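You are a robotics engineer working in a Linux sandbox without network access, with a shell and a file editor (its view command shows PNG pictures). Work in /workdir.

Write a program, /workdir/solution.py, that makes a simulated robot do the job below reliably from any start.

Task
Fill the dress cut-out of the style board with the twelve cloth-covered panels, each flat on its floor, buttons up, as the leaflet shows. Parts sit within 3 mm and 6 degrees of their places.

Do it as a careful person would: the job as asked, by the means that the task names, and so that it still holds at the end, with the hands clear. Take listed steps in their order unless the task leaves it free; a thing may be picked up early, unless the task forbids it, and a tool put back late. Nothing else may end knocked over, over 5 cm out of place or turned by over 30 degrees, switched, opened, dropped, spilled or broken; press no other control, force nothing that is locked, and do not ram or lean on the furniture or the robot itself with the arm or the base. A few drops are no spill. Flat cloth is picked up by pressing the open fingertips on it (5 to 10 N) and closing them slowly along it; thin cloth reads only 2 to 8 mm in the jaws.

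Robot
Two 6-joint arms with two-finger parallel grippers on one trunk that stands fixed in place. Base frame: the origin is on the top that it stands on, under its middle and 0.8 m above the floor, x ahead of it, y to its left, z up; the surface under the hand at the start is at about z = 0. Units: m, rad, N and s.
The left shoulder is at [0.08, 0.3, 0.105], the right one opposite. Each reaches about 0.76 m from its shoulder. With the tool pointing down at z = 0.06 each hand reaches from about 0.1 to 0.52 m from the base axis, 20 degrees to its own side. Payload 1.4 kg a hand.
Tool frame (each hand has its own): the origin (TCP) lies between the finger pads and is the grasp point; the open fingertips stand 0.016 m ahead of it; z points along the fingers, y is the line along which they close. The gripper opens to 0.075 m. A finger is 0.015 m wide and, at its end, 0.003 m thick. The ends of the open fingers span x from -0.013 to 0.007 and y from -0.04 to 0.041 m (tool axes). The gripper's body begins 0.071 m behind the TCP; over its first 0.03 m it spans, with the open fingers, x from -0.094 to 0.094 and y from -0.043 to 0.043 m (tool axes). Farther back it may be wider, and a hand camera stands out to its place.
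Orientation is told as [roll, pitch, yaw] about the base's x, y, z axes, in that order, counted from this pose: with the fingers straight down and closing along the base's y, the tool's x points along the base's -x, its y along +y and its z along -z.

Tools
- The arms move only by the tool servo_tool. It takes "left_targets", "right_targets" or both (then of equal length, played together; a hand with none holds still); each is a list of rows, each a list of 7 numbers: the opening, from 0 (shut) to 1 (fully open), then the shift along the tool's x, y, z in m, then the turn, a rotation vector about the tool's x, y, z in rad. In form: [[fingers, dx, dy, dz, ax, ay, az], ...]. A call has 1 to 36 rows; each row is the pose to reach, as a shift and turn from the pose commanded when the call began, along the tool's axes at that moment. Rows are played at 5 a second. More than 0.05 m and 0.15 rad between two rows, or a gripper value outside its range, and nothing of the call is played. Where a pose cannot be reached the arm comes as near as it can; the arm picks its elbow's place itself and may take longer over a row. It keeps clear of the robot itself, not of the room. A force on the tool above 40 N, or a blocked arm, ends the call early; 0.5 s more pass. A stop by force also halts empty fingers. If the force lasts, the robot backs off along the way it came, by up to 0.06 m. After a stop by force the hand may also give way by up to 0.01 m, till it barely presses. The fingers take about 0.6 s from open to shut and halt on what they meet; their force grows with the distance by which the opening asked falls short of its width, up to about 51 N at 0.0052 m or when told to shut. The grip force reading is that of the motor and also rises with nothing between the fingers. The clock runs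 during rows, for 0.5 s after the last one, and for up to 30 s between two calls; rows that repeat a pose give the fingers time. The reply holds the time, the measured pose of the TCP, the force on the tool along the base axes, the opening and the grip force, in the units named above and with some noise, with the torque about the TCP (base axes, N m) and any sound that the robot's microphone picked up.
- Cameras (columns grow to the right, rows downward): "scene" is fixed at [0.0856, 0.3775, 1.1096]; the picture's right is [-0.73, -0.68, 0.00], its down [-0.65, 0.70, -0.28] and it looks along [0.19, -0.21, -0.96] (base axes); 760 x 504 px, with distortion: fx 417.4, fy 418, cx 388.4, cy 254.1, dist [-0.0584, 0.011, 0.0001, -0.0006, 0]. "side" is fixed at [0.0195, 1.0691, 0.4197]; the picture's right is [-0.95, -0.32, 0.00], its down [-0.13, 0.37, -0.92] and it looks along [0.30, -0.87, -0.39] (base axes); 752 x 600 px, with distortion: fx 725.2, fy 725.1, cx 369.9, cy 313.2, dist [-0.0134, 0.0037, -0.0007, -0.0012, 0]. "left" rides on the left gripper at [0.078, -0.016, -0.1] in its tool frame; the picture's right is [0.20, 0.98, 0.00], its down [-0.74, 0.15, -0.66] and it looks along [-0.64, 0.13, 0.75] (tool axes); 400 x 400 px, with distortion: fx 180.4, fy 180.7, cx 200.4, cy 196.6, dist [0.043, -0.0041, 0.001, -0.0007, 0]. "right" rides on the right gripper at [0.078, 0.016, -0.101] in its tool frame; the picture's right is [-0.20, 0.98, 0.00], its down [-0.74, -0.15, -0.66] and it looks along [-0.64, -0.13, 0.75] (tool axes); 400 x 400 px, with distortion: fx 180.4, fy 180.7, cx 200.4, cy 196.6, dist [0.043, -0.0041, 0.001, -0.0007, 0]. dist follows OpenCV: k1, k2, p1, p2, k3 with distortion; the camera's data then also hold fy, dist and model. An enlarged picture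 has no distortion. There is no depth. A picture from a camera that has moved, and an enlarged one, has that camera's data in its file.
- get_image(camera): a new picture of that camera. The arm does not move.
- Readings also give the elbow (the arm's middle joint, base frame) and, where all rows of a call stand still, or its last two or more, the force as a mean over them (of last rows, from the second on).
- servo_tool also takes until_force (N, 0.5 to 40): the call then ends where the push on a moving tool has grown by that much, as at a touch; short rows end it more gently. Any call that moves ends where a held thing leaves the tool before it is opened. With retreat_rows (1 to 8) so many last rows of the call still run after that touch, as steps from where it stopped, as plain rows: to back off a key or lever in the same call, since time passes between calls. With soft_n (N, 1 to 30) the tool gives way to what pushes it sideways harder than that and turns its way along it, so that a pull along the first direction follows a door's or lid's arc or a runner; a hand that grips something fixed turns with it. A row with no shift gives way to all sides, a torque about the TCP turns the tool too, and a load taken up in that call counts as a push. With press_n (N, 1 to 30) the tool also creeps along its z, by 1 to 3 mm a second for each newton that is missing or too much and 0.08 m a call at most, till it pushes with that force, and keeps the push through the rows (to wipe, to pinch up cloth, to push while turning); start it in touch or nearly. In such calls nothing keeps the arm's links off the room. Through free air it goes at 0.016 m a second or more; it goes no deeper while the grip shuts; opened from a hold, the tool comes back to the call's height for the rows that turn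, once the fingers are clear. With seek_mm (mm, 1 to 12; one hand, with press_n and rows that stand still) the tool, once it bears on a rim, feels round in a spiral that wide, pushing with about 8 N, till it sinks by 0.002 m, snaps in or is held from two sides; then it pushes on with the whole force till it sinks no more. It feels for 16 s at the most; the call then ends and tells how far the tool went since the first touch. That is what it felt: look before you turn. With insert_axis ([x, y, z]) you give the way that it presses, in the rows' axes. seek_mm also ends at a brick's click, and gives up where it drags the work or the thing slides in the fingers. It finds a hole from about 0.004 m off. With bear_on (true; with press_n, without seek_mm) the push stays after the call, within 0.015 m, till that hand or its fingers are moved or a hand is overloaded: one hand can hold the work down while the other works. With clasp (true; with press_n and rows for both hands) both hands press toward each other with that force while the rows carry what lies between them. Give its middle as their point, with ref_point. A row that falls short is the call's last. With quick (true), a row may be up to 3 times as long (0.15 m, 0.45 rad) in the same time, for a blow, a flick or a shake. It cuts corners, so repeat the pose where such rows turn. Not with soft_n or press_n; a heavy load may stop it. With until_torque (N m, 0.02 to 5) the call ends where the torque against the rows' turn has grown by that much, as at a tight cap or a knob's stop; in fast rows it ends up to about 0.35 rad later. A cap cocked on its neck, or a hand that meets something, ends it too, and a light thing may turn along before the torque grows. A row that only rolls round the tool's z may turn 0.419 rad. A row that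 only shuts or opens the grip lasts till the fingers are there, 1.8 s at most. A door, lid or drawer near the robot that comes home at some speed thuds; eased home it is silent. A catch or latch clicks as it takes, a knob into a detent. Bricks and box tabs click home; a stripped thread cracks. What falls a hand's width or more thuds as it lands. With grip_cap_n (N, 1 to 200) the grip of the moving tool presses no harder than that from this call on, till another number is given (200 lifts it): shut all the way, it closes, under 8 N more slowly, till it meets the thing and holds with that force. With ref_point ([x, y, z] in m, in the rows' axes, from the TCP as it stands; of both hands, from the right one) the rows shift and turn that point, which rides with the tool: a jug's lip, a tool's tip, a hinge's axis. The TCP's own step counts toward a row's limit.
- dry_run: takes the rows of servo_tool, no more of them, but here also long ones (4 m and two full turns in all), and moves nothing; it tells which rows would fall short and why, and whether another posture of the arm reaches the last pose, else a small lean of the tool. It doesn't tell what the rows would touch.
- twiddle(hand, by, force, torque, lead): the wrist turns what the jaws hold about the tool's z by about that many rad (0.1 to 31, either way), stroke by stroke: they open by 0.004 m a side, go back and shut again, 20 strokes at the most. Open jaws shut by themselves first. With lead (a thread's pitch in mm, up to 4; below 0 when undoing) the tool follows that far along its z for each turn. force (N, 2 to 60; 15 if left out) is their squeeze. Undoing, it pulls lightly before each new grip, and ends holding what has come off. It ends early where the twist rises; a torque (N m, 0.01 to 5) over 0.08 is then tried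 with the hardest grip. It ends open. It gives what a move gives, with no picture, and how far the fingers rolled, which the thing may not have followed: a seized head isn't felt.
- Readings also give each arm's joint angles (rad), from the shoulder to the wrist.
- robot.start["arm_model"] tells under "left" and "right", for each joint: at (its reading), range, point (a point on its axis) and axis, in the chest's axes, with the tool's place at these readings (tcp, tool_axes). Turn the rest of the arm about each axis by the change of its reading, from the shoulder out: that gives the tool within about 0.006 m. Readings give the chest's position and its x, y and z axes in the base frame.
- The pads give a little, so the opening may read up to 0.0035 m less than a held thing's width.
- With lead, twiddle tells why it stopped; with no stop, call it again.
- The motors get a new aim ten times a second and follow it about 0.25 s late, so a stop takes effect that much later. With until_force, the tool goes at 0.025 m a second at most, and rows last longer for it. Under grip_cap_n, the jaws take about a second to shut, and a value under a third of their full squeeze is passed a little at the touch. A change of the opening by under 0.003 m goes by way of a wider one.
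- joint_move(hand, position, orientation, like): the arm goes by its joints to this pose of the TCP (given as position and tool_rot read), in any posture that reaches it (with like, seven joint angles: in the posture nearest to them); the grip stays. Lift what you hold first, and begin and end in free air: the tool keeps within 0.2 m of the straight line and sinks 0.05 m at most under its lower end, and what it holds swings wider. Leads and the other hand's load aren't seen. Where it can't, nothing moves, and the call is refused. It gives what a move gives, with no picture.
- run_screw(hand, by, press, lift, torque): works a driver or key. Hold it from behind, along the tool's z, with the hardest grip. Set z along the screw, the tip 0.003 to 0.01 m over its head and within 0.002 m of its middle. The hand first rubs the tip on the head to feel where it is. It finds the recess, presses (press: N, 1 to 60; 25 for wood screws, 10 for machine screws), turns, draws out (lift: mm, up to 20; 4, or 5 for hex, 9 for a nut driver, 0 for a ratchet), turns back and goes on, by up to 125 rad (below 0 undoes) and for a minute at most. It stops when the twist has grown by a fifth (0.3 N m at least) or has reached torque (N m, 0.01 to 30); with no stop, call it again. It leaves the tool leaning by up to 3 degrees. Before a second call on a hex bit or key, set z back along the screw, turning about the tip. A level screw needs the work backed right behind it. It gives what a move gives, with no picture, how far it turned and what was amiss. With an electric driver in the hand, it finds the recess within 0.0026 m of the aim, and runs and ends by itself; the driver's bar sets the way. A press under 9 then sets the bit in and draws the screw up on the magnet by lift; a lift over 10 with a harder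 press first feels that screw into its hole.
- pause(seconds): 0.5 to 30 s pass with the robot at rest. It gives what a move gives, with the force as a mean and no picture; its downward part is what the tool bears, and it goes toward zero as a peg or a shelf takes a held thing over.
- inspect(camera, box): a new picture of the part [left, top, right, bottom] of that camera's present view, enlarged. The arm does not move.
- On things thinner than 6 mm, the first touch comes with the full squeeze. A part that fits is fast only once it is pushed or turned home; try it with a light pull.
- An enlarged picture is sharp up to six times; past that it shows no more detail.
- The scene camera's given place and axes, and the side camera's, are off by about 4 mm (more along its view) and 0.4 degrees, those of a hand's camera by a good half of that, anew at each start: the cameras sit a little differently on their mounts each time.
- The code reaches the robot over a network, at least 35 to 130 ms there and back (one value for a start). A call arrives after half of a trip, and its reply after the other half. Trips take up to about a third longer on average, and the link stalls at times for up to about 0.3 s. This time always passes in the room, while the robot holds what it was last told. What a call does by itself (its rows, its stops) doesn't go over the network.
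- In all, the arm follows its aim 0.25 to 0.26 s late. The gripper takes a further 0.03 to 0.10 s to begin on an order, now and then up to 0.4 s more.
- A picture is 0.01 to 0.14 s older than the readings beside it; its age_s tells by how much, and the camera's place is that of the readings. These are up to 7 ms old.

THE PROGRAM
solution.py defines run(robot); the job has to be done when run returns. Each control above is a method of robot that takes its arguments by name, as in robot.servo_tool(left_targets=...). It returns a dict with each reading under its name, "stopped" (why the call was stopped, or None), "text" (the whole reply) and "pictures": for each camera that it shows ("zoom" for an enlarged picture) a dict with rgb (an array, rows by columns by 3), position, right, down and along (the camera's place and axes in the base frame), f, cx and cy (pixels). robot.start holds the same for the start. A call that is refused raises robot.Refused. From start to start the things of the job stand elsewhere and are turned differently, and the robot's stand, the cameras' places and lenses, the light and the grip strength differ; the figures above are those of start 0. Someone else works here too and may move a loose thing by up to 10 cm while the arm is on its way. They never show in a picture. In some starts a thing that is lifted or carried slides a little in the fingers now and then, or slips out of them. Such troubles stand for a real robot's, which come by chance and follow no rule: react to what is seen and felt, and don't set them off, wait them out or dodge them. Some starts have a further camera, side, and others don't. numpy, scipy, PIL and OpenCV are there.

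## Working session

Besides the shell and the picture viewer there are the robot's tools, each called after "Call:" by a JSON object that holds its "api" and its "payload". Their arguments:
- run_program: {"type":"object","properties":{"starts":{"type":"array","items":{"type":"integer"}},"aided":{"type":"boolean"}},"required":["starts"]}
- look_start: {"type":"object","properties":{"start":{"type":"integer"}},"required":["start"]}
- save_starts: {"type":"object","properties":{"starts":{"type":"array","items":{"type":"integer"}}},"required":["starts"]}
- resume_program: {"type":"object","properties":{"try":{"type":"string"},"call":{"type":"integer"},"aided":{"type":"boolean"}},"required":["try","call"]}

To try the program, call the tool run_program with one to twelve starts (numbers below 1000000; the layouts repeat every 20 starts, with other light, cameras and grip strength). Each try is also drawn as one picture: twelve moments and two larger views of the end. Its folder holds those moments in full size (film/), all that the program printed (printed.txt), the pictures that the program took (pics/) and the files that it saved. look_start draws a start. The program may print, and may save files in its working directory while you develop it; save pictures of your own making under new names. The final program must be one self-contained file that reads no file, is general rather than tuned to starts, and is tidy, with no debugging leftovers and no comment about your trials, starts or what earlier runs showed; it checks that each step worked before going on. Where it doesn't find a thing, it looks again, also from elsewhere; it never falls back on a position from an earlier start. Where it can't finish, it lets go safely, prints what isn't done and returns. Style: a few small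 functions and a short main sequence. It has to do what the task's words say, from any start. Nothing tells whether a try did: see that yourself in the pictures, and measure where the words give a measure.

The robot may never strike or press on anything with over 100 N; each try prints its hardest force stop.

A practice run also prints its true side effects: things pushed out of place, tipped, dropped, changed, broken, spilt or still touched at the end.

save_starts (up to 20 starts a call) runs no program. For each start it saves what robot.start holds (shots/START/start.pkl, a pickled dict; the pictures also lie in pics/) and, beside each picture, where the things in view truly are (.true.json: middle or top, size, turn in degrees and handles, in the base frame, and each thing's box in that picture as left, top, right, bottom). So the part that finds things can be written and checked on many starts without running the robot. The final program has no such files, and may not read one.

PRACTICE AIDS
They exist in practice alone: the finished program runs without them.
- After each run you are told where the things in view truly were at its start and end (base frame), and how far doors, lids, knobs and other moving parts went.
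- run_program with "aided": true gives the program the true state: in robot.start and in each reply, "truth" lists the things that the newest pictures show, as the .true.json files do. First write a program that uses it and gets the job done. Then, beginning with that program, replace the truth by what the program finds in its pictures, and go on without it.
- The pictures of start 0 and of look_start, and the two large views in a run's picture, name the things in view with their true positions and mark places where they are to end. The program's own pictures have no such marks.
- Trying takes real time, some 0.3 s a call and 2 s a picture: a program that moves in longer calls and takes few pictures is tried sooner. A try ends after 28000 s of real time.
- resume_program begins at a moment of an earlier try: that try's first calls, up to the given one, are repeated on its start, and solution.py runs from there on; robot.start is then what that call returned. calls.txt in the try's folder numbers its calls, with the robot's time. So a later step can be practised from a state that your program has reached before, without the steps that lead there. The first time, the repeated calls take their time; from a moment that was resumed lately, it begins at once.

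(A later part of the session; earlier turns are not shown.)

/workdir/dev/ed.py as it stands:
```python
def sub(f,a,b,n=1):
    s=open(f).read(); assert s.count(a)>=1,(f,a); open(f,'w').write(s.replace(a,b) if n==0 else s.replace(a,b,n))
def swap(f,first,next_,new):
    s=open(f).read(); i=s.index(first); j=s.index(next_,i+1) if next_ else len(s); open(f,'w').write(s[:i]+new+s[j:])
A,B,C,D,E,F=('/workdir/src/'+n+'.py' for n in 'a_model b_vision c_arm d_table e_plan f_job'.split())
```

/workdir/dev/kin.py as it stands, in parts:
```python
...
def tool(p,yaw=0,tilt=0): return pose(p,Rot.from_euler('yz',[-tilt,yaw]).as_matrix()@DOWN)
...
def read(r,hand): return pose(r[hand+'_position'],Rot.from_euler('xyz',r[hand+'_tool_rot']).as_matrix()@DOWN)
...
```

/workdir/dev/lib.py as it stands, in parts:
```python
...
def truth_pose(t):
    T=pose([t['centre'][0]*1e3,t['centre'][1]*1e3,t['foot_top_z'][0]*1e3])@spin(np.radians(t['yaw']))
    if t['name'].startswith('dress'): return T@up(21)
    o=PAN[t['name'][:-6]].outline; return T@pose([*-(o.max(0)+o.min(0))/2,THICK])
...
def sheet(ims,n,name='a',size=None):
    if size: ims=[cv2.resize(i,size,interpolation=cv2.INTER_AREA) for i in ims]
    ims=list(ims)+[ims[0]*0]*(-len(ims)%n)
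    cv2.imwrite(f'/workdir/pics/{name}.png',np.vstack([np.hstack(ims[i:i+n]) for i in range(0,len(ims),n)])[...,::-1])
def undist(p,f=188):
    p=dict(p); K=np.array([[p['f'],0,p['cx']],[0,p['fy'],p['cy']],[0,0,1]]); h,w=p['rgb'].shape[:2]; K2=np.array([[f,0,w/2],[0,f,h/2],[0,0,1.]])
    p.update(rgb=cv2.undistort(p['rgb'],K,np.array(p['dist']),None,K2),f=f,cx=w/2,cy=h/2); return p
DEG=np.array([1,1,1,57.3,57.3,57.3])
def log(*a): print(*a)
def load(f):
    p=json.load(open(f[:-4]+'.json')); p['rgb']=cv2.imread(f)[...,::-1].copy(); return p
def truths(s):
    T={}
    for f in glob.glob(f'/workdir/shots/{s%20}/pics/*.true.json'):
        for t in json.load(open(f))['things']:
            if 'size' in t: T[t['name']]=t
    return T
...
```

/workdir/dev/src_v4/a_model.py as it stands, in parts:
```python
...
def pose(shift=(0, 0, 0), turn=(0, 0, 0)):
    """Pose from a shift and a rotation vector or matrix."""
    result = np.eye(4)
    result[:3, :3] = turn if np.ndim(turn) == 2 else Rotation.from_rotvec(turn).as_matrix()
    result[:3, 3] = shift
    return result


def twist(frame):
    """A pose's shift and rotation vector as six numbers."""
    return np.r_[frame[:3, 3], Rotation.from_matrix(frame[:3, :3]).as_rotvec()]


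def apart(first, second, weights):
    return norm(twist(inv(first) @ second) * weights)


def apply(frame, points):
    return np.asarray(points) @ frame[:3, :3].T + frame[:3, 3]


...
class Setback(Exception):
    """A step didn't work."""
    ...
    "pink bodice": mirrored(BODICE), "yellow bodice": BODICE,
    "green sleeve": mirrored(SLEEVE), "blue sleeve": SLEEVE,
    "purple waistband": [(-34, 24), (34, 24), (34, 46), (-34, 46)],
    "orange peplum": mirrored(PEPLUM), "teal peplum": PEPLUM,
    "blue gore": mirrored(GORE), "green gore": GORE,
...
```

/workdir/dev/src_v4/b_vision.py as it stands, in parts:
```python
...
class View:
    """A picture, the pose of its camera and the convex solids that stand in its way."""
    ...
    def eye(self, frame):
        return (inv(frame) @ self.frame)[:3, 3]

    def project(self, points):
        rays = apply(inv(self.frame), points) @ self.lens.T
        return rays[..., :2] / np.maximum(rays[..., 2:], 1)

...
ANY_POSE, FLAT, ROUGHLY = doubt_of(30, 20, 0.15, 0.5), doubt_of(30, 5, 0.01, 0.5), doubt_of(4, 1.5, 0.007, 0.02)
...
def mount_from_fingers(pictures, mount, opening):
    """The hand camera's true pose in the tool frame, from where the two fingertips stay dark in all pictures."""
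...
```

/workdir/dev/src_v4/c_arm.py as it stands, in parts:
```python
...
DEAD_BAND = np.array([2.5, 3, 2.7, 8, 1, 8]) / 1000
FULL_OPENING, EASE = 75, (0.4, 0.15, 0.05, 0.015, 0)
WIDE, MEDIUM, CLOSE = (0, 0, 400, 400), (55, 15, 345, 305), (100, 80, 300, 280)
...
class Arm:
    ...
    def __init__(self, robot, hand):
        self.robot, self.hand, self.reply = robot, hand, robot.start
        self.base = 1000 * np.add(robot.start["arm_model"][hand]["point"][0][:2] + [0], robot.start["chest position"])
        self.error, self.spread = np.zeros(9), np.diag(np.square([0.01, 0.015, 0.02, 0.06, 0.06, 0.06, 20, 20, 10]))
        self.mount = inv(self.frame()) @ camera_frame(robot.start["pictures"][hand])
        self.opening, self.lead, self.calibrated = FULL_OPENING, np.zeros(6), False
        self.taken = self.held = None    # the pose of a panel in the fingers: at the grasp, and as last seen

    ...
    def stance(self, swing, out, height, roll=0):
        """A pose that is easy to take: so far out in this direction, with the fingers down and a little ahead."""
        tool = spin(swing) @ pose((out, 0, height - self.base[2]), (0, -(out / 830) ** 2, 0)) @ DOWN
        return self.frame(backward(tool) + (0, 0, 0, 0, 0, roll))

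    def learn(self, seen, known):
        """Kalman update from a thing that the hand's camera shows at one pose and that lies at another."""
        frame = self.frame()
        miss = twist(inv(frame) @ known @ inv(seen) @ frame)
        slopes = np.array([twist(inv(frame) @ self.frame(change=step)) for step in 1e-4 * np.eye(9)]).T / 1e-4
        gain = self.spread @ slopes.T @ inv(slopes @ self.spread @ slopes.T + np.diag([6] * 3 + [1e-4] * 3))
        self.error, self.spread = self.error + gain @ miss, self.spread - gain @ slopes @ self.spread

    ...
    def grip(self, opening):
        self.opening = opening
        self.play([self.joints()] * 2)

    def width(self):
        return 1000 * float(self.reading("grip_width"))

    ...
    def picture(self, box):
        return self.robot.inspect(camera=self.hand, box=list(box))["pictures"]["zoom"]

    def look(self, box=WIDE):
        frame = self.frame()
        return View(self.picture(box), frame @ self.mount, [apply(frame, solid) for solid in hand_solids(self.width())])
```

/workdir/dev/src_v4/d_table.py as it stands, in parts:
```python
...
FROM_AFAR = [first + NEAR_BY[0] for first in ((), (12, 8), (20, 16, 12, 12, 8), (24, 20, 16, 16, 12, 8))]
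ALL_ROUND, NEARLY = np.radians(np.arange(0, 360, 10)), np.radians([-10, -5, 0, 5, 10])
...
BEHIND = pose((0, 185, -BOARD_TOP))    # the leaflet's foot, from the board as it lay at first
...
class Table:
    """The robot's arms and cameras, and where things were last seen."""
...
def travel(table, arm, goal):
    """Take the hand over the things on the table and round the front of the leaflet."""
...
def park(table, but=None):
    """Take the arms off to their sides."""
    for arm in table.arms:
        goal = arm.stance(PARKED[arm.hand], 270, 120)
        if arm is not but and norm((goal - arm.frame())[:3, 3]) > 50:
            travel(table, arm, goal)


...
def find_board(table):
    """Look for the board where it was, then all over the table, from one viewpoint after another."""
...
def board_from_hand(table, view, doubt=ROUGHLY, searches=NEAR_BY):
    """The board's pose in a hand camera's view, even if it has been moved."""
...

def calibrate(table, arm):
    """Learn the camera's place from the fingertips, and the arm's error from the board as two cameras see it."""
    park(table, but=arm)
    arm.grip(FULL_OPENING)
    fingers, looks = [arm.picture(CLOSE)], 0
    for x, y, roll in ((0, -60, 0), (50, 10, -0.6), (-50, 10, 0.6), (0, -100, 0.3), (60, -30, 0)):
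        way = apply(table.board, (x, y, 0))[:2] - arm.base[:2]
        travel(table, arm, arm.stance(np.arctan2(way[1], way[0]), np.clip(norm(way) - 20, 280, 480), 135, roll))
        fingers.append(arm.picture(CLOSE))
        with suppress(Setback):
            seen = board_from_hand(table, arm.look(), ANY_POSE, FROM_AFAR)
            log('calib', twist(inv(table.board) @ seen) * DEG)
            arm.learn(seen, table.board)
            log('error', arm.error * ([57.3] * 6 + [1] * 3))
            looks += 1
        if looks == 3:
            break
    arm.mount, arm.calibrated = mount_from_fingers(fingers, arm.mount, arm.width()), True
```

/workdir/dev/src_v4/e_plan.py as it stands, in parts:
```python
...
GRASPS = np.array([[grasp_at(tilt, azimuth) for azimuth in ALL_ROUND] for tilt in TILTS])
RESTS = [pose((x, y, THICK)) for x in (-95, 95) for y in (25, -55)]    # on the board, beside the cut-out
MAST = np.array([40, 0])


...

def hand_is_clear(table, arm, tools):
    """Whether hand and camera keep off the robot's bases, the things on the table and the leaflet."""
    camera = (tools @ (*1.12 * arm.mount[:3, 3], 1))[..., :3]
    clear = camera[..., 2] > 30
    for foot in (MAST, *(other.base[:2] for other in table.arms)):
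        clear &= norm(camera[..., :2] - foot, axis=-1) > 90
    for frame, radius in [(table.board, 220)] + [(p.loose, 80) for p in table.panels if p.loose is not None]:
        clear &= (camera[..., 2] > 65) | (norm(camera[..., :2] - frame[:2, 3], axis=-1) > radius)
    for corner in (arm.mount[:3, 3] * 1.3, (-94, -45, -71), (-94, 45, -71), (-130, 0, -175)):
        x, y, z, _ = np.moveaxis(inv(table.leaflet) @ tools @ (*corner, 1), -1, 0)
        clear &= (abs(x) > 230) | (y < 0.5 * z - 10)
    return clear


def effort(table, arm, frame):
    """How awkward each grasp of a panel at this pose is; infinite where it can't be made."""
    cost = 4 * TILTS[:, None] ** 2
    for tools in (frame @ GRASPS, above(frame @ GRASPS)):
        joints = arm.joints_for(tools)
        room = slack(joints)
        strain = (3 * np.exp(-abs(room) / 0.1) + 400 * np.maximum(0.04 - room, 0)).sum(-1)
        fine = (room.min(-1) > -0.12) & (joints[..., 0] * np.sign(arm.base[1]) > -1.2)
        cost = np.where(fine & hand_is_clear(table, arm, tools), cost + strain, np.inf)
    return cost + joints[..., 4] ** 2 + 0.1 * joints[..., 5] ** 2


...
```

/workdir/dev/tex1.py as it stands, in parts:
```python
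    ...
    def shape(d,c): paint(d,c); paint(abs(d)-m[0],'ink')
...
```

```bash
cd /workdir/dev; python3 - <<'E'
from ed import *
sub(C,"""        self.error, self.spread = np.zeros(9), np.diag(np.square([0.01, 0.015, 0.02, 0.06, 0.06, 0.06, 20, 20, 10]))
""","""        self.error, self.spread = UNLEARNT
""")
sub(C,"FULL_OPENING, EASE =","UNLEARNT = np.zeros(9), np.diag(np.square([0.01, 0.015, 0.02, 0.06, 0.06, 0.06, 20, 20, 10]))\nFULL_OPENING, EASE =")
swap(D,"def calibrate",None,'''def calibrate(table, arm):
    """Learn the camera's place from the fingertips, and the arm's error from the board as two cameras see it."""
    park(table, but=arm)
    arm.grip(FULL_OPENING)
    arm.error, arm.spread = UNLEARNT
    board, fingers, looks = table.board, [arm.picture(CLOSE)], 0
    for x, y, roll in ((0, -60, 0), (50, 10, -0.6), (-50, 10, 0.6), (0, -100, 0.3), (60, -30, 0)):
        way = apply(board, (x, y, 0))[:2] - arm.base[:2]
        travel(table, arm, arm.stance(np.arctan2(way[1], way[0]), np.clip(norm(way) - 20, 280, 480), 135, roll))
        fingers.append(arm.picture(CLOSE))
        with suppress(Setback):
            seen = board_from_hand(table, arm.look(), ANY_POSE, FROM_AFAR)
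            log('calib', twist(inv(board) @ seen) * DEG)
            arm.learn(seen, board)
            log('error', arm.error * ([57.3] * 6 + [1] * 3))
            looks += 1
        if looks == 3:
            break
    find_board(table)
    if apart(board, table.board, (1, 1, 0, 0, 0, 200)) > 10:
        raise Setback("the board has been moved")
    arm.mount, arm.calibrated = mount_from_fingers(fingers, arm.mount, arm.width()), True
''')
swap(E,"def hand_is_clear","def effort",'''def hand_is_clear(table, arm, tools):
    """Whether hand and camera keep off the robot's bases, the things on the table and the leaflet."""
    camera, *body = (tools @ (*corner, 1) for corner in [1.12 * arm.mount[:3, 3], *HAND_CORNERS])
    clear = camera[..., 2] > 30
    for frame, radius in [(table.board, 220)] + [(p.loose, 80) for p in table.panels if p.loose is not None]:
        clear &= (camera[..., 2] > 65) | (norm(camera[..., :2] - frame[:2, 3], axis=-1) > radius)
    for corner, room in [(camera, 35)] + [(corner, 10) for corner in body]:
        x, y, z, _ = np.moveaxis(corner @ inv(table.leaflet).T, -1, 0)
        clear &= (abs(x) > 220 + room) | (y < 0.5 * z - room)
        for foot in (MAST, *(other.base[:2] for other in table.arms)):
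            clear &= norm(corner[..., :2] - foot, axis=-1) > 50 + room
    return clear


''')
sub(E,"MAST = np.array([40, 0])","MAST = np.array([40, 0])\nHAND_CORNERS = [(x, y, -71) for x in (-94, 7) for y in (-45, 45)] + [(-130, 0, -175)]")
E
cat t12.py; cat lib.py
```

```text
from lib import *
import lib
L=[]
lib.log=lambda *a:L.append(a)
rng=np.random.default_rng(int(sys.argv[1]))
for s in range(20):
    class R: start=pickle.load(open(f'shots/{s}/start.pkl','rb'))
    Table.board_guess=lambda s:np.eye(4); t=Table(R); T=truths(s); t.board=truth_pose(T['dress style board']); t.leaflet=t.board@pose((0,185,-21)); out=[]; t0=time.time()
    if int(sys.argv[1]):
        for a in t.arms:
            F=a.frame(); a.error[:6]=rng.normal(0,1,6)*[.005,.005,.02,0,0,0]+rng.uniform(-1,1,6)*[0,0,0,.08,.05,.07]; a.error[6:]=(F-a.frame())[:3,3]
    for p in t.panels:
        if p.name+' panel' in T: p.loose=truth_pose(T[p.name+' panel'])
    for p in t.panels:
        w=''
        while p.loose is not None:
            try: a,g,pl=plan(t,p)
            except Setback: w+='FAIL'+str(p.loose[:2,3]); break
            w+=a.hand[0].upper()+str(L[-1][5])+(f'({L[-1][6]:.0f})' if L[-1][6]>12 else '')
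            p.loose=None if pl is p.seat else t.board@pl
        p.laid=p.seat; out.append(w or '?')
    print(s,t.board[:2,3],' '.join(out),round(time.time()-t0,1))
import glob,pickle,time,json,sys
for f in sorted(glob.glob('/workdir/src/*.py')): exec(compile(open(f).read(),f,'exec'))
np.set_printoptions(precision=2,suppress=True,linewidth=200)
def rd(r,h): return pose(1000*np.array(r[h+'_position']),Rotation.from_euler('xyz',r[h+'_tool_rot']).as_matrix()@np.diag([-1,1,-1]))
PAN={n:Panel(n) for n in LEAFLET}
def truth_pose(t):
    T=pose([t['centre'][0]*1e3,t['centre'][1]*1e3,t['foot_top_z'][0]*1e3])@spin(np.radians(t['yaw']))
    if t['name'].startswith('dress'): return T@up(21)
    o=PAN[t['name'][:-6]].outline; return T@pose([*-(o.max(0)+o.min(0))/2,THICK])
def overlay(view,items,gain=.7,Z=1):
    im=cv2.resize((255*(view.rgb/255)**gain).astype('u1'),None,fx=Z,fy=Z,interpolation=cv2.INTER_CUBIC)
    for T,o in items:
        o=np.asarray(o,float); o=np.concatenate([np.linspace(a,b,12) for a,b in zip(o,np.roll(o,-1,0))])
        cv2.polylines(im,[np.int32(((view.project(apply(T,at_height(o,0)))+.5)*Z-.5)*8)],True,(0,255,255),1,cv2.LINE_AA,3)
    m=cv2.resize(view.clear(margin=0),None,fx=Z,fy=Z)>.5
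    im[cv2.morphologyEx(m.astype('u1'),cv2.MORPH_GRADIENT,np.ones((2,2)))>0]=(255,0,0)
    return im
def sheet(ims,n,name='a',size=None):
    if size: ims=[cv2.resize(i,size,interpolation=cv2.INTER_AREA) for i in ims]
    ims=list(ims)+[ims[0]*0]*(-len(ims)%n)
    cv2.imwrite(f'/workdir/pics/{name}.png',np.vstack([np.hstack(ims[i:i+n]) for i in range(0,len(ims),n)])[...,::-1])
def undist(p,f=188):
    p=dict(p); K=np.array([[p['f'],0,p['cx']],[0,p['fy'],p['cy']],[0,0,1]]); h,w=p['rgb'].shape[:2]; K2=np.array([[f,0,w/2],[0,f,h/2],[0,0,1.]])
    p.update(rgb=cv2.undistort(p['rgb'],K,np.array(p['dist']),None,K2),f=f,cx=w/2,cy=h/2); return p
DEG=np.array([1,1,1,57.3,57.3,57.3])
def log(*a): print(*a)
def load(f):
    p=json.load(open(f[:-4]+'.json')); p['rgb']=cv2.imread(f)[...,::-1].copy(); return p
def truths(s):
    T={}
    for f in glob.glob(f'/workdir/shots/{s%20}/pics/*.true.json'):
        for t in json.load(open(f))['things']:
            if 'size' in t: T[t['name']]=t
    return T
def zooms(run):
    F=sorted(glob.glob(f'/workdir/runs/{run}/pics/*zoom.png'),key=lambda f:int(f.split('/')[-1].split('_')[0]))
    T=[float(l.split()[1]) for l in open(f'/workdir/runs/{run}/calls.txt') if 'inspect' in l]
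    return list(zip(T,F))
def show_rim(v,B,solids,c,R=110,Z=3):
    im=cv2.resize((255*(v.rgb/255)**.7).astype('u1'),None,fx=Z,fy=Z,interpolation=cv2.INTER_CUBIC)
    i,s,ok=edge_offsets(v,B,1,solids); P,W=board_edges()
    for k,d,o in zip(i,s,ok):
        p=(v.project(apply(B,(*P[k],0)))+.5)*Z-.5; cv2.circle(im,tuple(np.int32(p*8).tolist()),10,(0,255,0) if o and abs(d)<.5 else (255,0,0),-1,cv2.LINE_AA,3)
    x,y=np.int32(np.clip(v.project(c),R,np.array(v.rgb.shape[1::-1])-R))
    return im[(y-R)*Z:(y+R)*Z,(x-R)*Z:(x+R)*Z]
```

```bash
cd /workdir/dev; sed -i 's/> 50 + room/> 55 + room/' ../src/e_plan.py; sed -i 's/Table.board_guess=lambda s:np.eye(4); /lib.board_anywhere=lambda v:np.eye(4); /; s/plan(t,p)/plan(t,p,p.loose)/' t12.py; python3 t12.py 0; python3 t12.py 1; nproc
```

```text
2Traceback (most recent call last):
  File "/workdir/dev/t12.py", line 7, in <module>
    class R: start=pickle.load(open(f'shots/{s}/start.pkl','rb'))
  File "/workdir/dev/t12.py", line 7, in R
    class R: start=pickle.load(open(f'shots/{s}/start.pkl','rb'))
                               ~~~~^^^^^^^^^^^^^^^^^^^^^^^^^^^^^
FileNotFoundError: [Errno 2] No such file or directory: 'shots/0/start.pkl'
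Traceback (most recent call last):
  File "/workdir/dev/t12.py", line 7, in <module>
    class R: start=pickle.load(open(f'shots/{s}/start.pkl','rb'))
  File "/workdir/dev/t12.py", line 7, in R
    class R: start=pickle.load(open(f'shots/{s}/start.pkl','rb'))
                               ~~~~^^^^^^^^^^^^^^^^^^^^^^^^^^^^^
FileNotFoundError: [Errno 2] No such file or directory: 'shots/0/start.pkl'
```

```bash
cd /workdir; python3 dev/t12.py 0 > /tmp/p0 & python3 dev/t12.py 1 > /tmp/p1; wait; cat /tmp/p0; grep -c . /tmp/p1; grep "FAIL\|(" /tmp/p1
```

```text
0 [332. 210.] L16 L8 R16L8 L8 L8 R16L0 L8 L8 L8 L8 L8 L0 2.8
1 [332. 160.] L22 L8 L22 L8 L8 R16L0 L8 L16 L8 R22 L8 L8 2.7
2 [382. 110.] R16L16 L16 R8L16 L22 L39L8 R8L8 L0 R22 L8 R16 L8 R8 3.5
3 [332. 210.] L16 L0 R16L8 L16 L8 R34L8 L8 L8 L0 L16 L8 L0 3.0
4 [332. 110.] L28 L8 R8L8 L16 L8 R8L8 L8 R22 L8 L16 L8 R8 3.1
5 [332. 210.] L16 L8 R16L0 L16 L8 R16L8 L0 L8 L8 L8 L8 L0 3.2
6 [382. 160.] L28 L16 R16L8 L16 L8 R16L8 L8 L16 L8 L16 L8 L8 3.1
7 [382. 210.] L22 L8 L22 L22L16 L0 R28L8 L0 L8 L8 R22L8 L16 L8 3.3
8 [382. 110.] R16L16 L16 R8L16 L22 L39L8 R16L8 L0 R22 L0 R16 L8 R8 3.5
9 [382. 210.] R22L8 L8 L16 L16 FAIL[668. 553.] R22L8 L0 L8 L8 L22 L16 L8 3.2
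10 [382. 260.] L16 L8 R28L8 L16 L8 R44L8 L22 L8 L8 L0 L28L0 L0 3.2
11 [382. 160.] R22L8 L16 L28 L39(14)L16 L8 R16L8 L0 L16 L8 L16 L16 L8 3.3
12 [332. 210.] L16 L8 R39L8 L8 L8 R16L0 L8 L8 L8 L8 L8 L0 3.0
13 [326. 212.] L16 L0 L16 L8 L8 R16L0 L0 L8 L8 L8 L0 L0 2.8
14 [382. 210.] L-8 L-8 L22 L16 L8 R22L8 L8 L8 L8 R22L0 L16 L8 2.9
15 [332. 210.] L16 L16 L16 L8 L8 R16L0 L0 L8 L8 R16L0 L8 L0 3.0
16 [332. 210.] R16L8 L8 L8 L0 L8 R16L0 L0 L-8 L8 L8 L8 L0 3.2
17 [382. 160.] R16L8 L16 L28 FAIL[682.59 460.99] L8 R16L8 L8 L16 L8 L16 L16 L8 3.3
18 [332.  60.] R28 L16 R8L8 L16 L0 R16 L0 R16 L8 R8 L8 R8 2.9
19 [382. 110.] R16L16 L16 R16L16 L22 L8 R28 L8 R16L8 L8 R16 L8 R8 3.4
20
2 [382. 110.] R22L16 L16 R16L16 L22 FAIL[674. 417.] R16L8 L8 L22 L16 L22 L16 R16 3.3
9 [382. 210.] R22L16 L16 L22 L16 L56(13)L8 R22L8 L0 L16 L16 L22 L16 L8 3.3
```

```bash
cd /workdir/dev; python3 - <<'E'
from ed import *
swap(E,"def hand_is_clear","def effort",'''def hand_is_clear(table, arm, tools):
    """Whether hand and camera keep off the things on the table, the robot's bases and the leaflet."""
    camera, *body = (tools @ (*corner, 1) for corner in [1.12 * arm.mount[:3, 3], *HAND_CORNERS])
    clear = camera[..., 2] > 30
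    for frame, radius in [(table.board, 220)] + [(p.loose, 80) for p in table.panels if p.loose is not None]:
        clear &= (camera[..., 2] > 65) | (norm(camera[..., :2] - frame[:2, 3], axis=-1) > radius)
    for corner, size in [(camera, 20)] + [(corner, 0) for corner in body]:
        for foot in (MAST, *(other.base[:2] for other in table.arms)):
            clear &= norm(corner[..., :2] - foot, axis=-1) > 70 + size
        x, y, z, _ = np.moveaxis(corner @ inv(table.leaflet).T, -1, 0)
        clear &= (abs(x) > 230) | (y + size < 0.5 * z - 10)
    return clear


''')
sub(E,"HAND_CORNERS = [(x, y, -71) for x in (-94, 7) for y in (-45, 45)] + [(-130, 0, -175)]","HAND_CORNERS = [(-94, -45, -71), (-94, 45, -71), (-130, 0, -175)]")
E
cd ..; for i in 0 2 4; do python3 dev/t12.py $i > /tmp/p$i & python3 dev/t12.py $((i+1)) > /tmp/p$((i+1)); wait; done; grep "FAIL\|(" /tmp/p?
```

```text
/tmp/p0:11 [382. 160.] R22L8 L16 L28 L39(14)L16 L8 R16L8 L0 L16 L8 L16 L16 L8 3.2
/tmp/p0:17 [382. 160.] R16L8 L16 L28 FAIL[682.59 460.99] L8 R16L8 L8 L16 L8 L16 L16 L8 3.1
/tmp/p1:2 [382. 110.] R22L16 L16 R16L16 L22 FAIL[674. 417.] R16L8 L8 L22 L16 L22 L16 R16 2.9
/tmp/p2:9 [382. 210.] R22L8 L8 L16 L16 FAIL[668. 553.] R22L8 L0 L8 L8 L22 L16 L8 2.6
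/tmp/p2:11 [382. 160.] R16L8 L8 L28 L48(12)L16 L8 R16L8 L0 L16 L8 L16 L8 L8 2.8
/tmp/p2:17 [382. 160.] R16L8 L8 L22 L48(25)L16 L8 R16L8 L8 L16 L8 L16 L8 L8 2.9
/tmp/p3:9 [382. 210.] R28L16 L16 L22 L16 FAIL[668. 553.] R28L8 L0 L8 L16 L22 L16 L8 2.6
/tmp/p4:2 [382. 110.] R16L16 L16 R16L16 L22 FAIL[674. 417.] R28 L8 R22 L16 R16 L16 R8 2.8
/tmp/p4:11 [382. 160.] R16L8 L8 L22 FAIL[663.24 465.99] L8 R16L8 L0 L16 L8 L16 L8 L8 2.6
/tmp/p5:2 [382. 110.] R16L16 L16 R16L16 L22 FAIL[674. 417.] R16L8 L8 L22 L16 L22 L16 R16 3.0
/tmp/p5:9 [382. 210.] R28L16 L16 L16 L16 FAIL[668. 553.] R28L8 L0 L16 L16 L22 L22 L8 2.8
/tmp/p5:11 [382. 160.] R22L16 L16 L28 FAIL[663.24 465.99] L8 R22L8 L8 L16 L16 L16 L16 L8 2.7
/tmp/p5:17 [382. 160.] R16L8 L16 L28 FAIL[682.59 460.99] L8 R16L8 L8 L16 L8 L16 L16 L8 2.9
```

View /workdir/runs/017_start157/film.png

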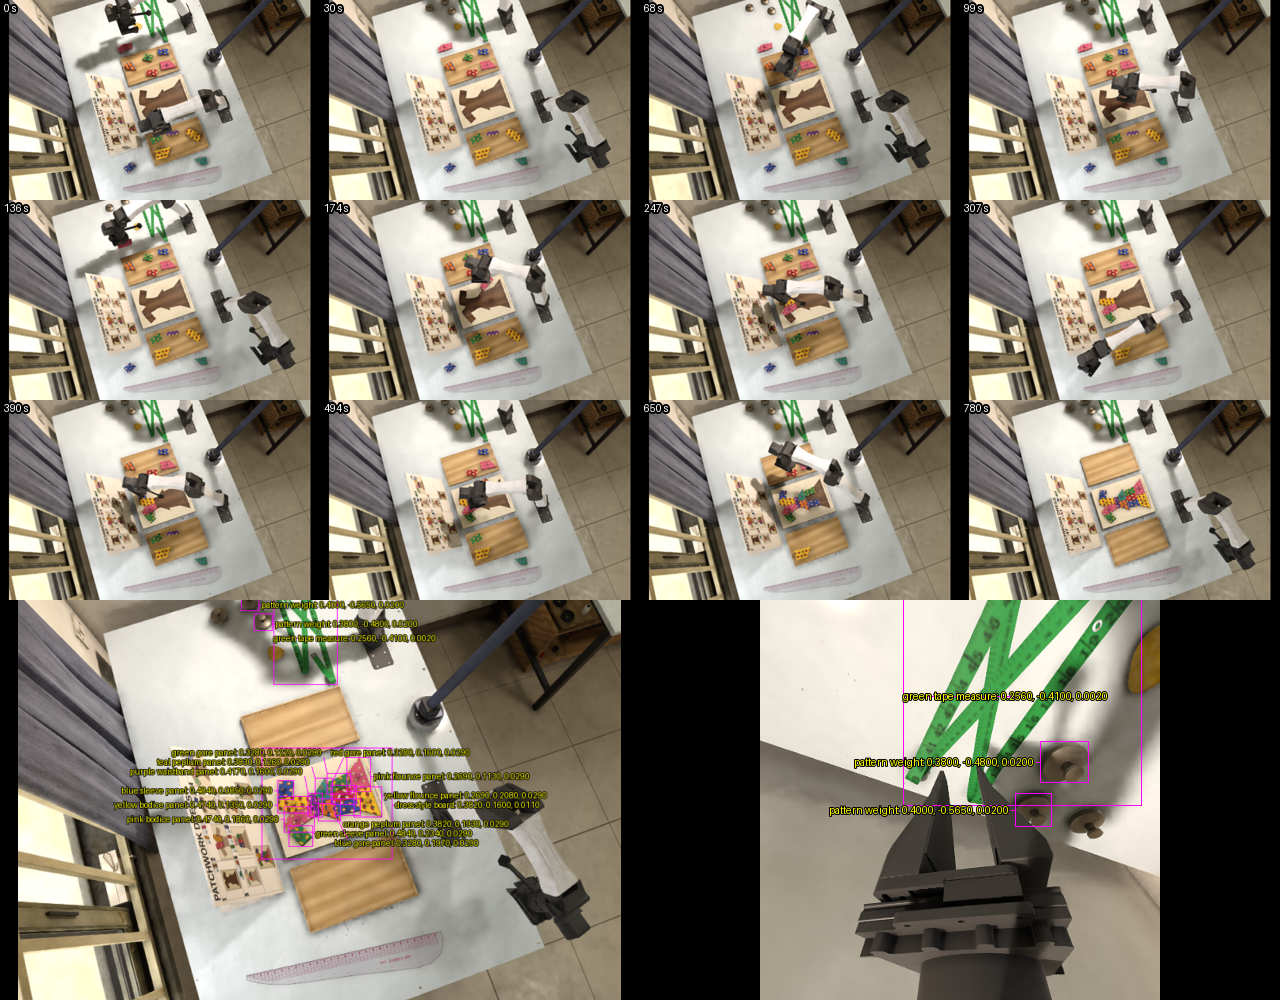

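```bash
cd /workdir; cat > dev/t25.py <<'E'
from lib import *
import lib
L=[]
lib.log=lambda *a:L.append(a)
lib.board_anywhere=lambda v:np.eye(4)
new=lib.hand_is_clear
src=open('/workdir/dev/src_v4/e_plan.py').read(); exec(src[src.index('def hand_is_clear'):src.index('def effort')],lib.__dict__); old=lib.hand_is_clear
free=lambda t,a,tools:np.ones(tools.shape[:-2],bool)
for s,n in ((2,'purple waistband'),(8,'purple waistband'),(9,'purple waistband'),(11,'blue sleeve'),(17,'blue sleeve'),(10,'orange peplum'),(12,'green sleeve')):
    class R: start=pickle.load(open(f'/workdir/shots/{s}/start.pkl','rb'))
    rng=np.random.default_rng(1); res={}
    for k in range(30):
        t=Table(R); T=truths(s); t.board=truth_pose(T['dress style board']); t.leaflet=t.board@pose((0,185,-21))
        for a in t.arms:
            a.error=np.zeros(9)
            F=a.frame(); a.error[:6]=rng.normal(0,1,6)*[.005,.005,.02,0,0,0]+rng.uniform(-1,1,6)*[0,0,0,.08,.05,.07]; a.error[6:]=(F-a.frame())[:3,3]
        for p in t.panels:
            if p.name+' panel' in T: p.loose=truth_pose(T[p.name+' panel'])
        for p in t.panels:
            if p.name==n: break
            p.loose=None; p.laid=p.seat
        for name,f in (('new',new),('old',old),('free',free)):
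            lib.hand_is_clear=f
            res.setdefault(name,[]).append(min(effort(t,a,p.loose).min() for a in t.arms))
    print(s,n,(inv(t.leaflet)@p.loose)[:2,3],{k:(int(np.isinf(v).sum()),np.round(np.percentile(np.minimum(v,99),[50,90]))) for k,v in res.items()})
E
python3 dev/t25.py
```

```text
2 purple waistband [-307.  107.] {'new': (5, array([ 4., 99.])), 'old': (0, array([4., 5.])), 'free': (0, array([3., 3.]))}
8 purple waistband [-301.   81.] {'new': (0, array([2., 2.])), 'old': (0, array([2., 2.])), 'free': (0, array([2., 2.]))}
9 purple waistband [-343.  101.] {'new': (0, array([4., 6.])), 'old': (0, array([4., 6.])), 'free': (0, array([3., 4.]))}
11 blue sleeve [-305.99   96.24] {'new': (15, array([67., 99.])), 'old': (0, array([4., 4.])), 'free': (0, array([3., 3.]))}
17 blue sleeve [-300.99  115.59] {'new': (28, array([99., 99.])), 'old': (0, array([4., 4.])), 'free': (0, array([3., 3.]))}
10 orange peplum [318.98  65.13] {'new': (0, array([2., 3.])), 'old': (0, array([2., 3.])), 'free': (0, array([2., 3.]))}
12 green sleeve [292.71  97.56] {'new': (0, array([2., 2.])), 'old': (0, array([2., 2.])), 'free': (0, array([2., 2.]))}
```

```bash
cd /workdir; cat >> dev/t25.py <<'E'
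    if s==17:
        for name,f in (('new',new),('old',old),('free',free)):
            lib.hand_is_clear=f; a=t.arms[1]; c=effort(t,a,p.loose); print(name)
            for r in c[6:]: print(' '.join('  .' if np.isinf(v) else f'{v:3.0f}' for v in r))
            i=np.unravel_index(c.argmin(),c.shape); tool=p.loose@GRASPS[i]
            print(i,[ (inv(t.leaflet)@tool@(*q,1))[:3].round() for q in [a.mount[:3,3]*1.12,a.mount[:3,3]*1.3,*HAND_CORNERS]])
        print([(q.name,(inv(t.leaflet)@q.loose)[:2,3]) for q in t.panels if q.loose is not None])
E
python3 dev/t25.py | tail -30
```

```text
9 purple waistband [-343.  101.] {'new': (0, array([4., 6.])), 'old': (0, array([4., 6.])), 'free': (0, array([3., 4.]))}
11 blue sleeve [-305.99   96.24] {'new': (15, array([67., 99.])), 'old': (0, array([4., 4.])), 'free': (0, array([3., 3.]))}
17 blue sleeve [-300.99  115.59] {'new': (28, array([99., 99.])), 'old': (0, array([4., 4.])), 'free': (0, array([3., 3.]))}
new
  .   .   .   .   .   .   .   .   .   .   .   .   .   .   .   .   .   .   .   .   .   .   .   .   .   .   .   .   .   .   .   .   .   .   .   .
  .   .   .   .   .   .   .   .   .   .   .   .   .   .   .   .   .   .   .   .   .   .   .   .   .   .   .   .   .   .   .   .   .   .   .   .
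  .   .   .   .   .   .   .   .   .   .   .   .   .   .   .   .   .   .   .   .   .   .   .   .   .   .   .   .   .   .   .   .   .   .   .   .
  .   .   .   .   .   .   .   .   .   .   .   .   .   .   .   .   .   .   .   .   .   .   .   .   .   .   .   .   .   .   .   .   .   .   .   .
  .   .   .   .   .   .   .   .   .   .   .   .   .   .   .   .   .   .   .   .   .   .   .   .   .   .   .   .   .   .   .   .   .   .   .   .
  .   .   .   .   .   .   .   .   .   .   .   .   .   .   .   .   .   .   .   .   .   .   .   .   .   .   .   .   .   .   .   .   .   .   .   .
(np.int64(0), np.int64(0)) [array([-238.,   83.,  159.]), array([-227.,   78.,  178.]), array([-348.,  219.,   93.]), array([-409.,  152.,   93.]), array([-416.,  219.,  191.])]
old
  .   .   .   .   .   .   .   .   .   .   .   .   .   .   .   .   .   .   .   .   .   .   .   .   .   .   .   .   .   .   .   .   .   .   .   .
  .   .   .   .   .   .   .   .   .   .   .   .   .   .   .   .   .   .   .   .   .   .   .   .   .   .   .   .   .   .   .   .   .   .   .   .
  .   .   .   .   .   .   .   .   .   .   .   .   .   .   .   .   .   .   .   .   .   .   .   .   .   .   .   .   .   .   .   .   .   .   .  31
  .   .   .   .   .   .   .   .   .   .   .   .   .   .   .   .   .   .   .   .   .   .   .   .   .   .   .   .   .   .   .   .   .   .   .   3
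  .   .   .   .   .   .   .   .   .   .   .   .   .   .   .   .   .   .   .   .   .   .   .   .   .   .   .   .   .   .   .   .   .   .   .   4
  .   .   .   .   .   .   .   .   .   .   .   .   .   .   .   .   .   .   .   .   .   .   .   .   .   .   .   .   .   .   .   .   .   .   .   .
(np.int64(9), np.int64(35)) [array([-195.,    9.,   45.]), array([-179.,   -7.,   47.]), array([-267.,  145.,  152.]), array([-338.,   90.,  152.]), array([-270.,   76.,  249.])]
free
  .   .   .   .   .   .   .   .   .   .   .   .   .   .   .   .   .   .   .   .   .   .   .   .   .   .   .   .   .   .   .   .   .   .   .   .
  .   .   .   .   .   .   .   .   .   .   .   .   .   .   .   .   .   .   .   .   .   .   .   .   .   .   .   .   .   .   .   .   .   .   .   .
  .   .   .   .   .   .   .   .   .   .   .   .   .   .   .   .   .   .   .   .   .   .   .   .   .   .   .   .   .   .  46   3   3   3   3  31
 22   .   .   .   .   .   .   .   .   .   .   .   .   .   .   .   .   .   .   .   .   .   .   .   .   .   .   .   .  44   3   3   3   3   3   3
  4   .   .   .   .   .   .   .   .   .   .   .   .   .   .   .   .   .   .   .   .   .   .   .   .   .   .   .   .   4   4   3   3   3   3   4
  4   6   .   .   .   .   .   .   .   .   .   .   .   .   .   .   .   .   .   .   .   .   .   .   .   .   .   .   7   4   4   4   4   4   4   4
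(np.int64(8), np.int64(33)) [array([-238.,  -19.,   56.]), array([-228.,  -39.,   59.]), array([-262.,  140.,  152.]), array([-347.,  112.,  152.]), array([-290.,   82.,  252.])]
[('blue sleeve', array([-300.99,  115.59])), ('purple waistband', array([-197., -177.])), ('orange peplum', array([267.94, -66.6 ])), ('teal peplum', array([-399.58, -283.83])), ('blue gore', array([ 292.62, -287.56])), ('green gore', array([-196.67,  -78.5 ])), ('red gore', array([ 185.59, -179.43])), ('yellow flounce', array([-285.28,  -84.9 ])), ('pink flounce', array([ 202.88, -280.53]))]
10 orange peplum [318.98  65.13] {'new': (0, array([2., 3.])), 'old': (0, array([2., 3.])), 'free': (0, array([2., 3.]))}
12 green sleeve [292.71  97.56] {'new': (0, array([2., 2.])), 'old': (0, array([2., 2.])), 'free': (0, array([2., 2.]))}
```

```bash
cd /workdir; python3 - <<'E'
import json,glob
seen={}
for f in sorted(glob.glob('shots/*/pics/*.true.json')):
    T=json.load(open(f))['things']
    b=[t for t in T if t['name'].startswith('dress')]
    for t in T:
        if 'panel' not in t['name'] or 'board' in t['name']:
            if b and 'centre' in t: seen.setdefault(t['name'],set()).add((tuple(round(1000*(u-v)) for u,v in zip(t['centre'][:2],b[0]['centre'][:2])),round(t['centre'][2]*1000),tuple(round(1000*s) for s in t.get('size',[])),round(t.get('yaw',0))))
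for k,v in seen.items(): print(k,sorted(v)[:8])
E
```

```text
dress style board [((0, 0), 11, (244, 324, 21), -90)]
yellow tailor chalk [((-6, -522), 4, (53, 55, 8), -70), ((0, -524), 4, (53, 55, 8), -70)]
pattern weight [((-2, -640), 20, (56, 56, 39), -90), ((4, -642), 20, (56, 56, 39), -90)]
first panel board [((0, 227), 7, (190, 325, 13), -90), ((0, 247), 7, (190, 325, 13), -90), ((6, 245), 7, (190, 325, 13), -90)]
green tape measure [((-126, -570), 2, (), 0)]
second panel board [((0, -247), 7, (190, 325, 13), -90)]
```

```bash
cd /workdir; cat > dev/v7.py <<'E'
from lib import *
ims=[]
for run,s,cam in (('023_start179',179,'scene'),('023_start179',179,'side'),('017_start157',157,'scene'),('023_start312',312,'scene')):
    p=load(f'/workdir/runs/{run}/pics/000_{cam}.png'); v=View(undist(p,p['f']))
    B=truth_pose(truths(s)['dress style board']); Lf=B@BEHIND
    im=cv2.resize(v.rgb.astype('u1'),None,fx=2,fy=2,interpolation=cv2.INTER_CUBIC)
    for w,c in ((200,(0,255,255)),(220,(255,0,0))):
        P=apply(Lf,[(-w,0,0),(w,0,0),(w,130,260),(-w,130,260)])
        cv2.polylines(im,[np.int32(v.project(P)*16+4)],True,c,1,cv2.LINE_AA,3)
        P=apply(Lf,[(-w,0,0),(w,0,0),(w,200,0),(-w,200,0)])
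        cv2.polylines(im,[np.int32(v.project(P)*16+4)],True,c,1,cv2.LINE_AA,3)
    for z in (0,50,100):
        P=np.c_[40+40*np.cos(ALL_ROUND),40*np.sin(ALL_ROUND),0*ALL_ROUND+z]; cv2.polylines(im,[np.int32(v.project(P)*16+4)],True,(0,255,0),1,cv2.LINE_AA,3)
    x,y=np.int32(np.clip(v.project(apply(Lf,(0,-100,50)))*2,(450,380),np.array(im.shape[1::-1])-(450,380)))
    ims.append(im[y-380:y+380,x-450:x+450])
sheet(ims,2)
E
python3 dev/v7.py
```

```text
(no output)
```

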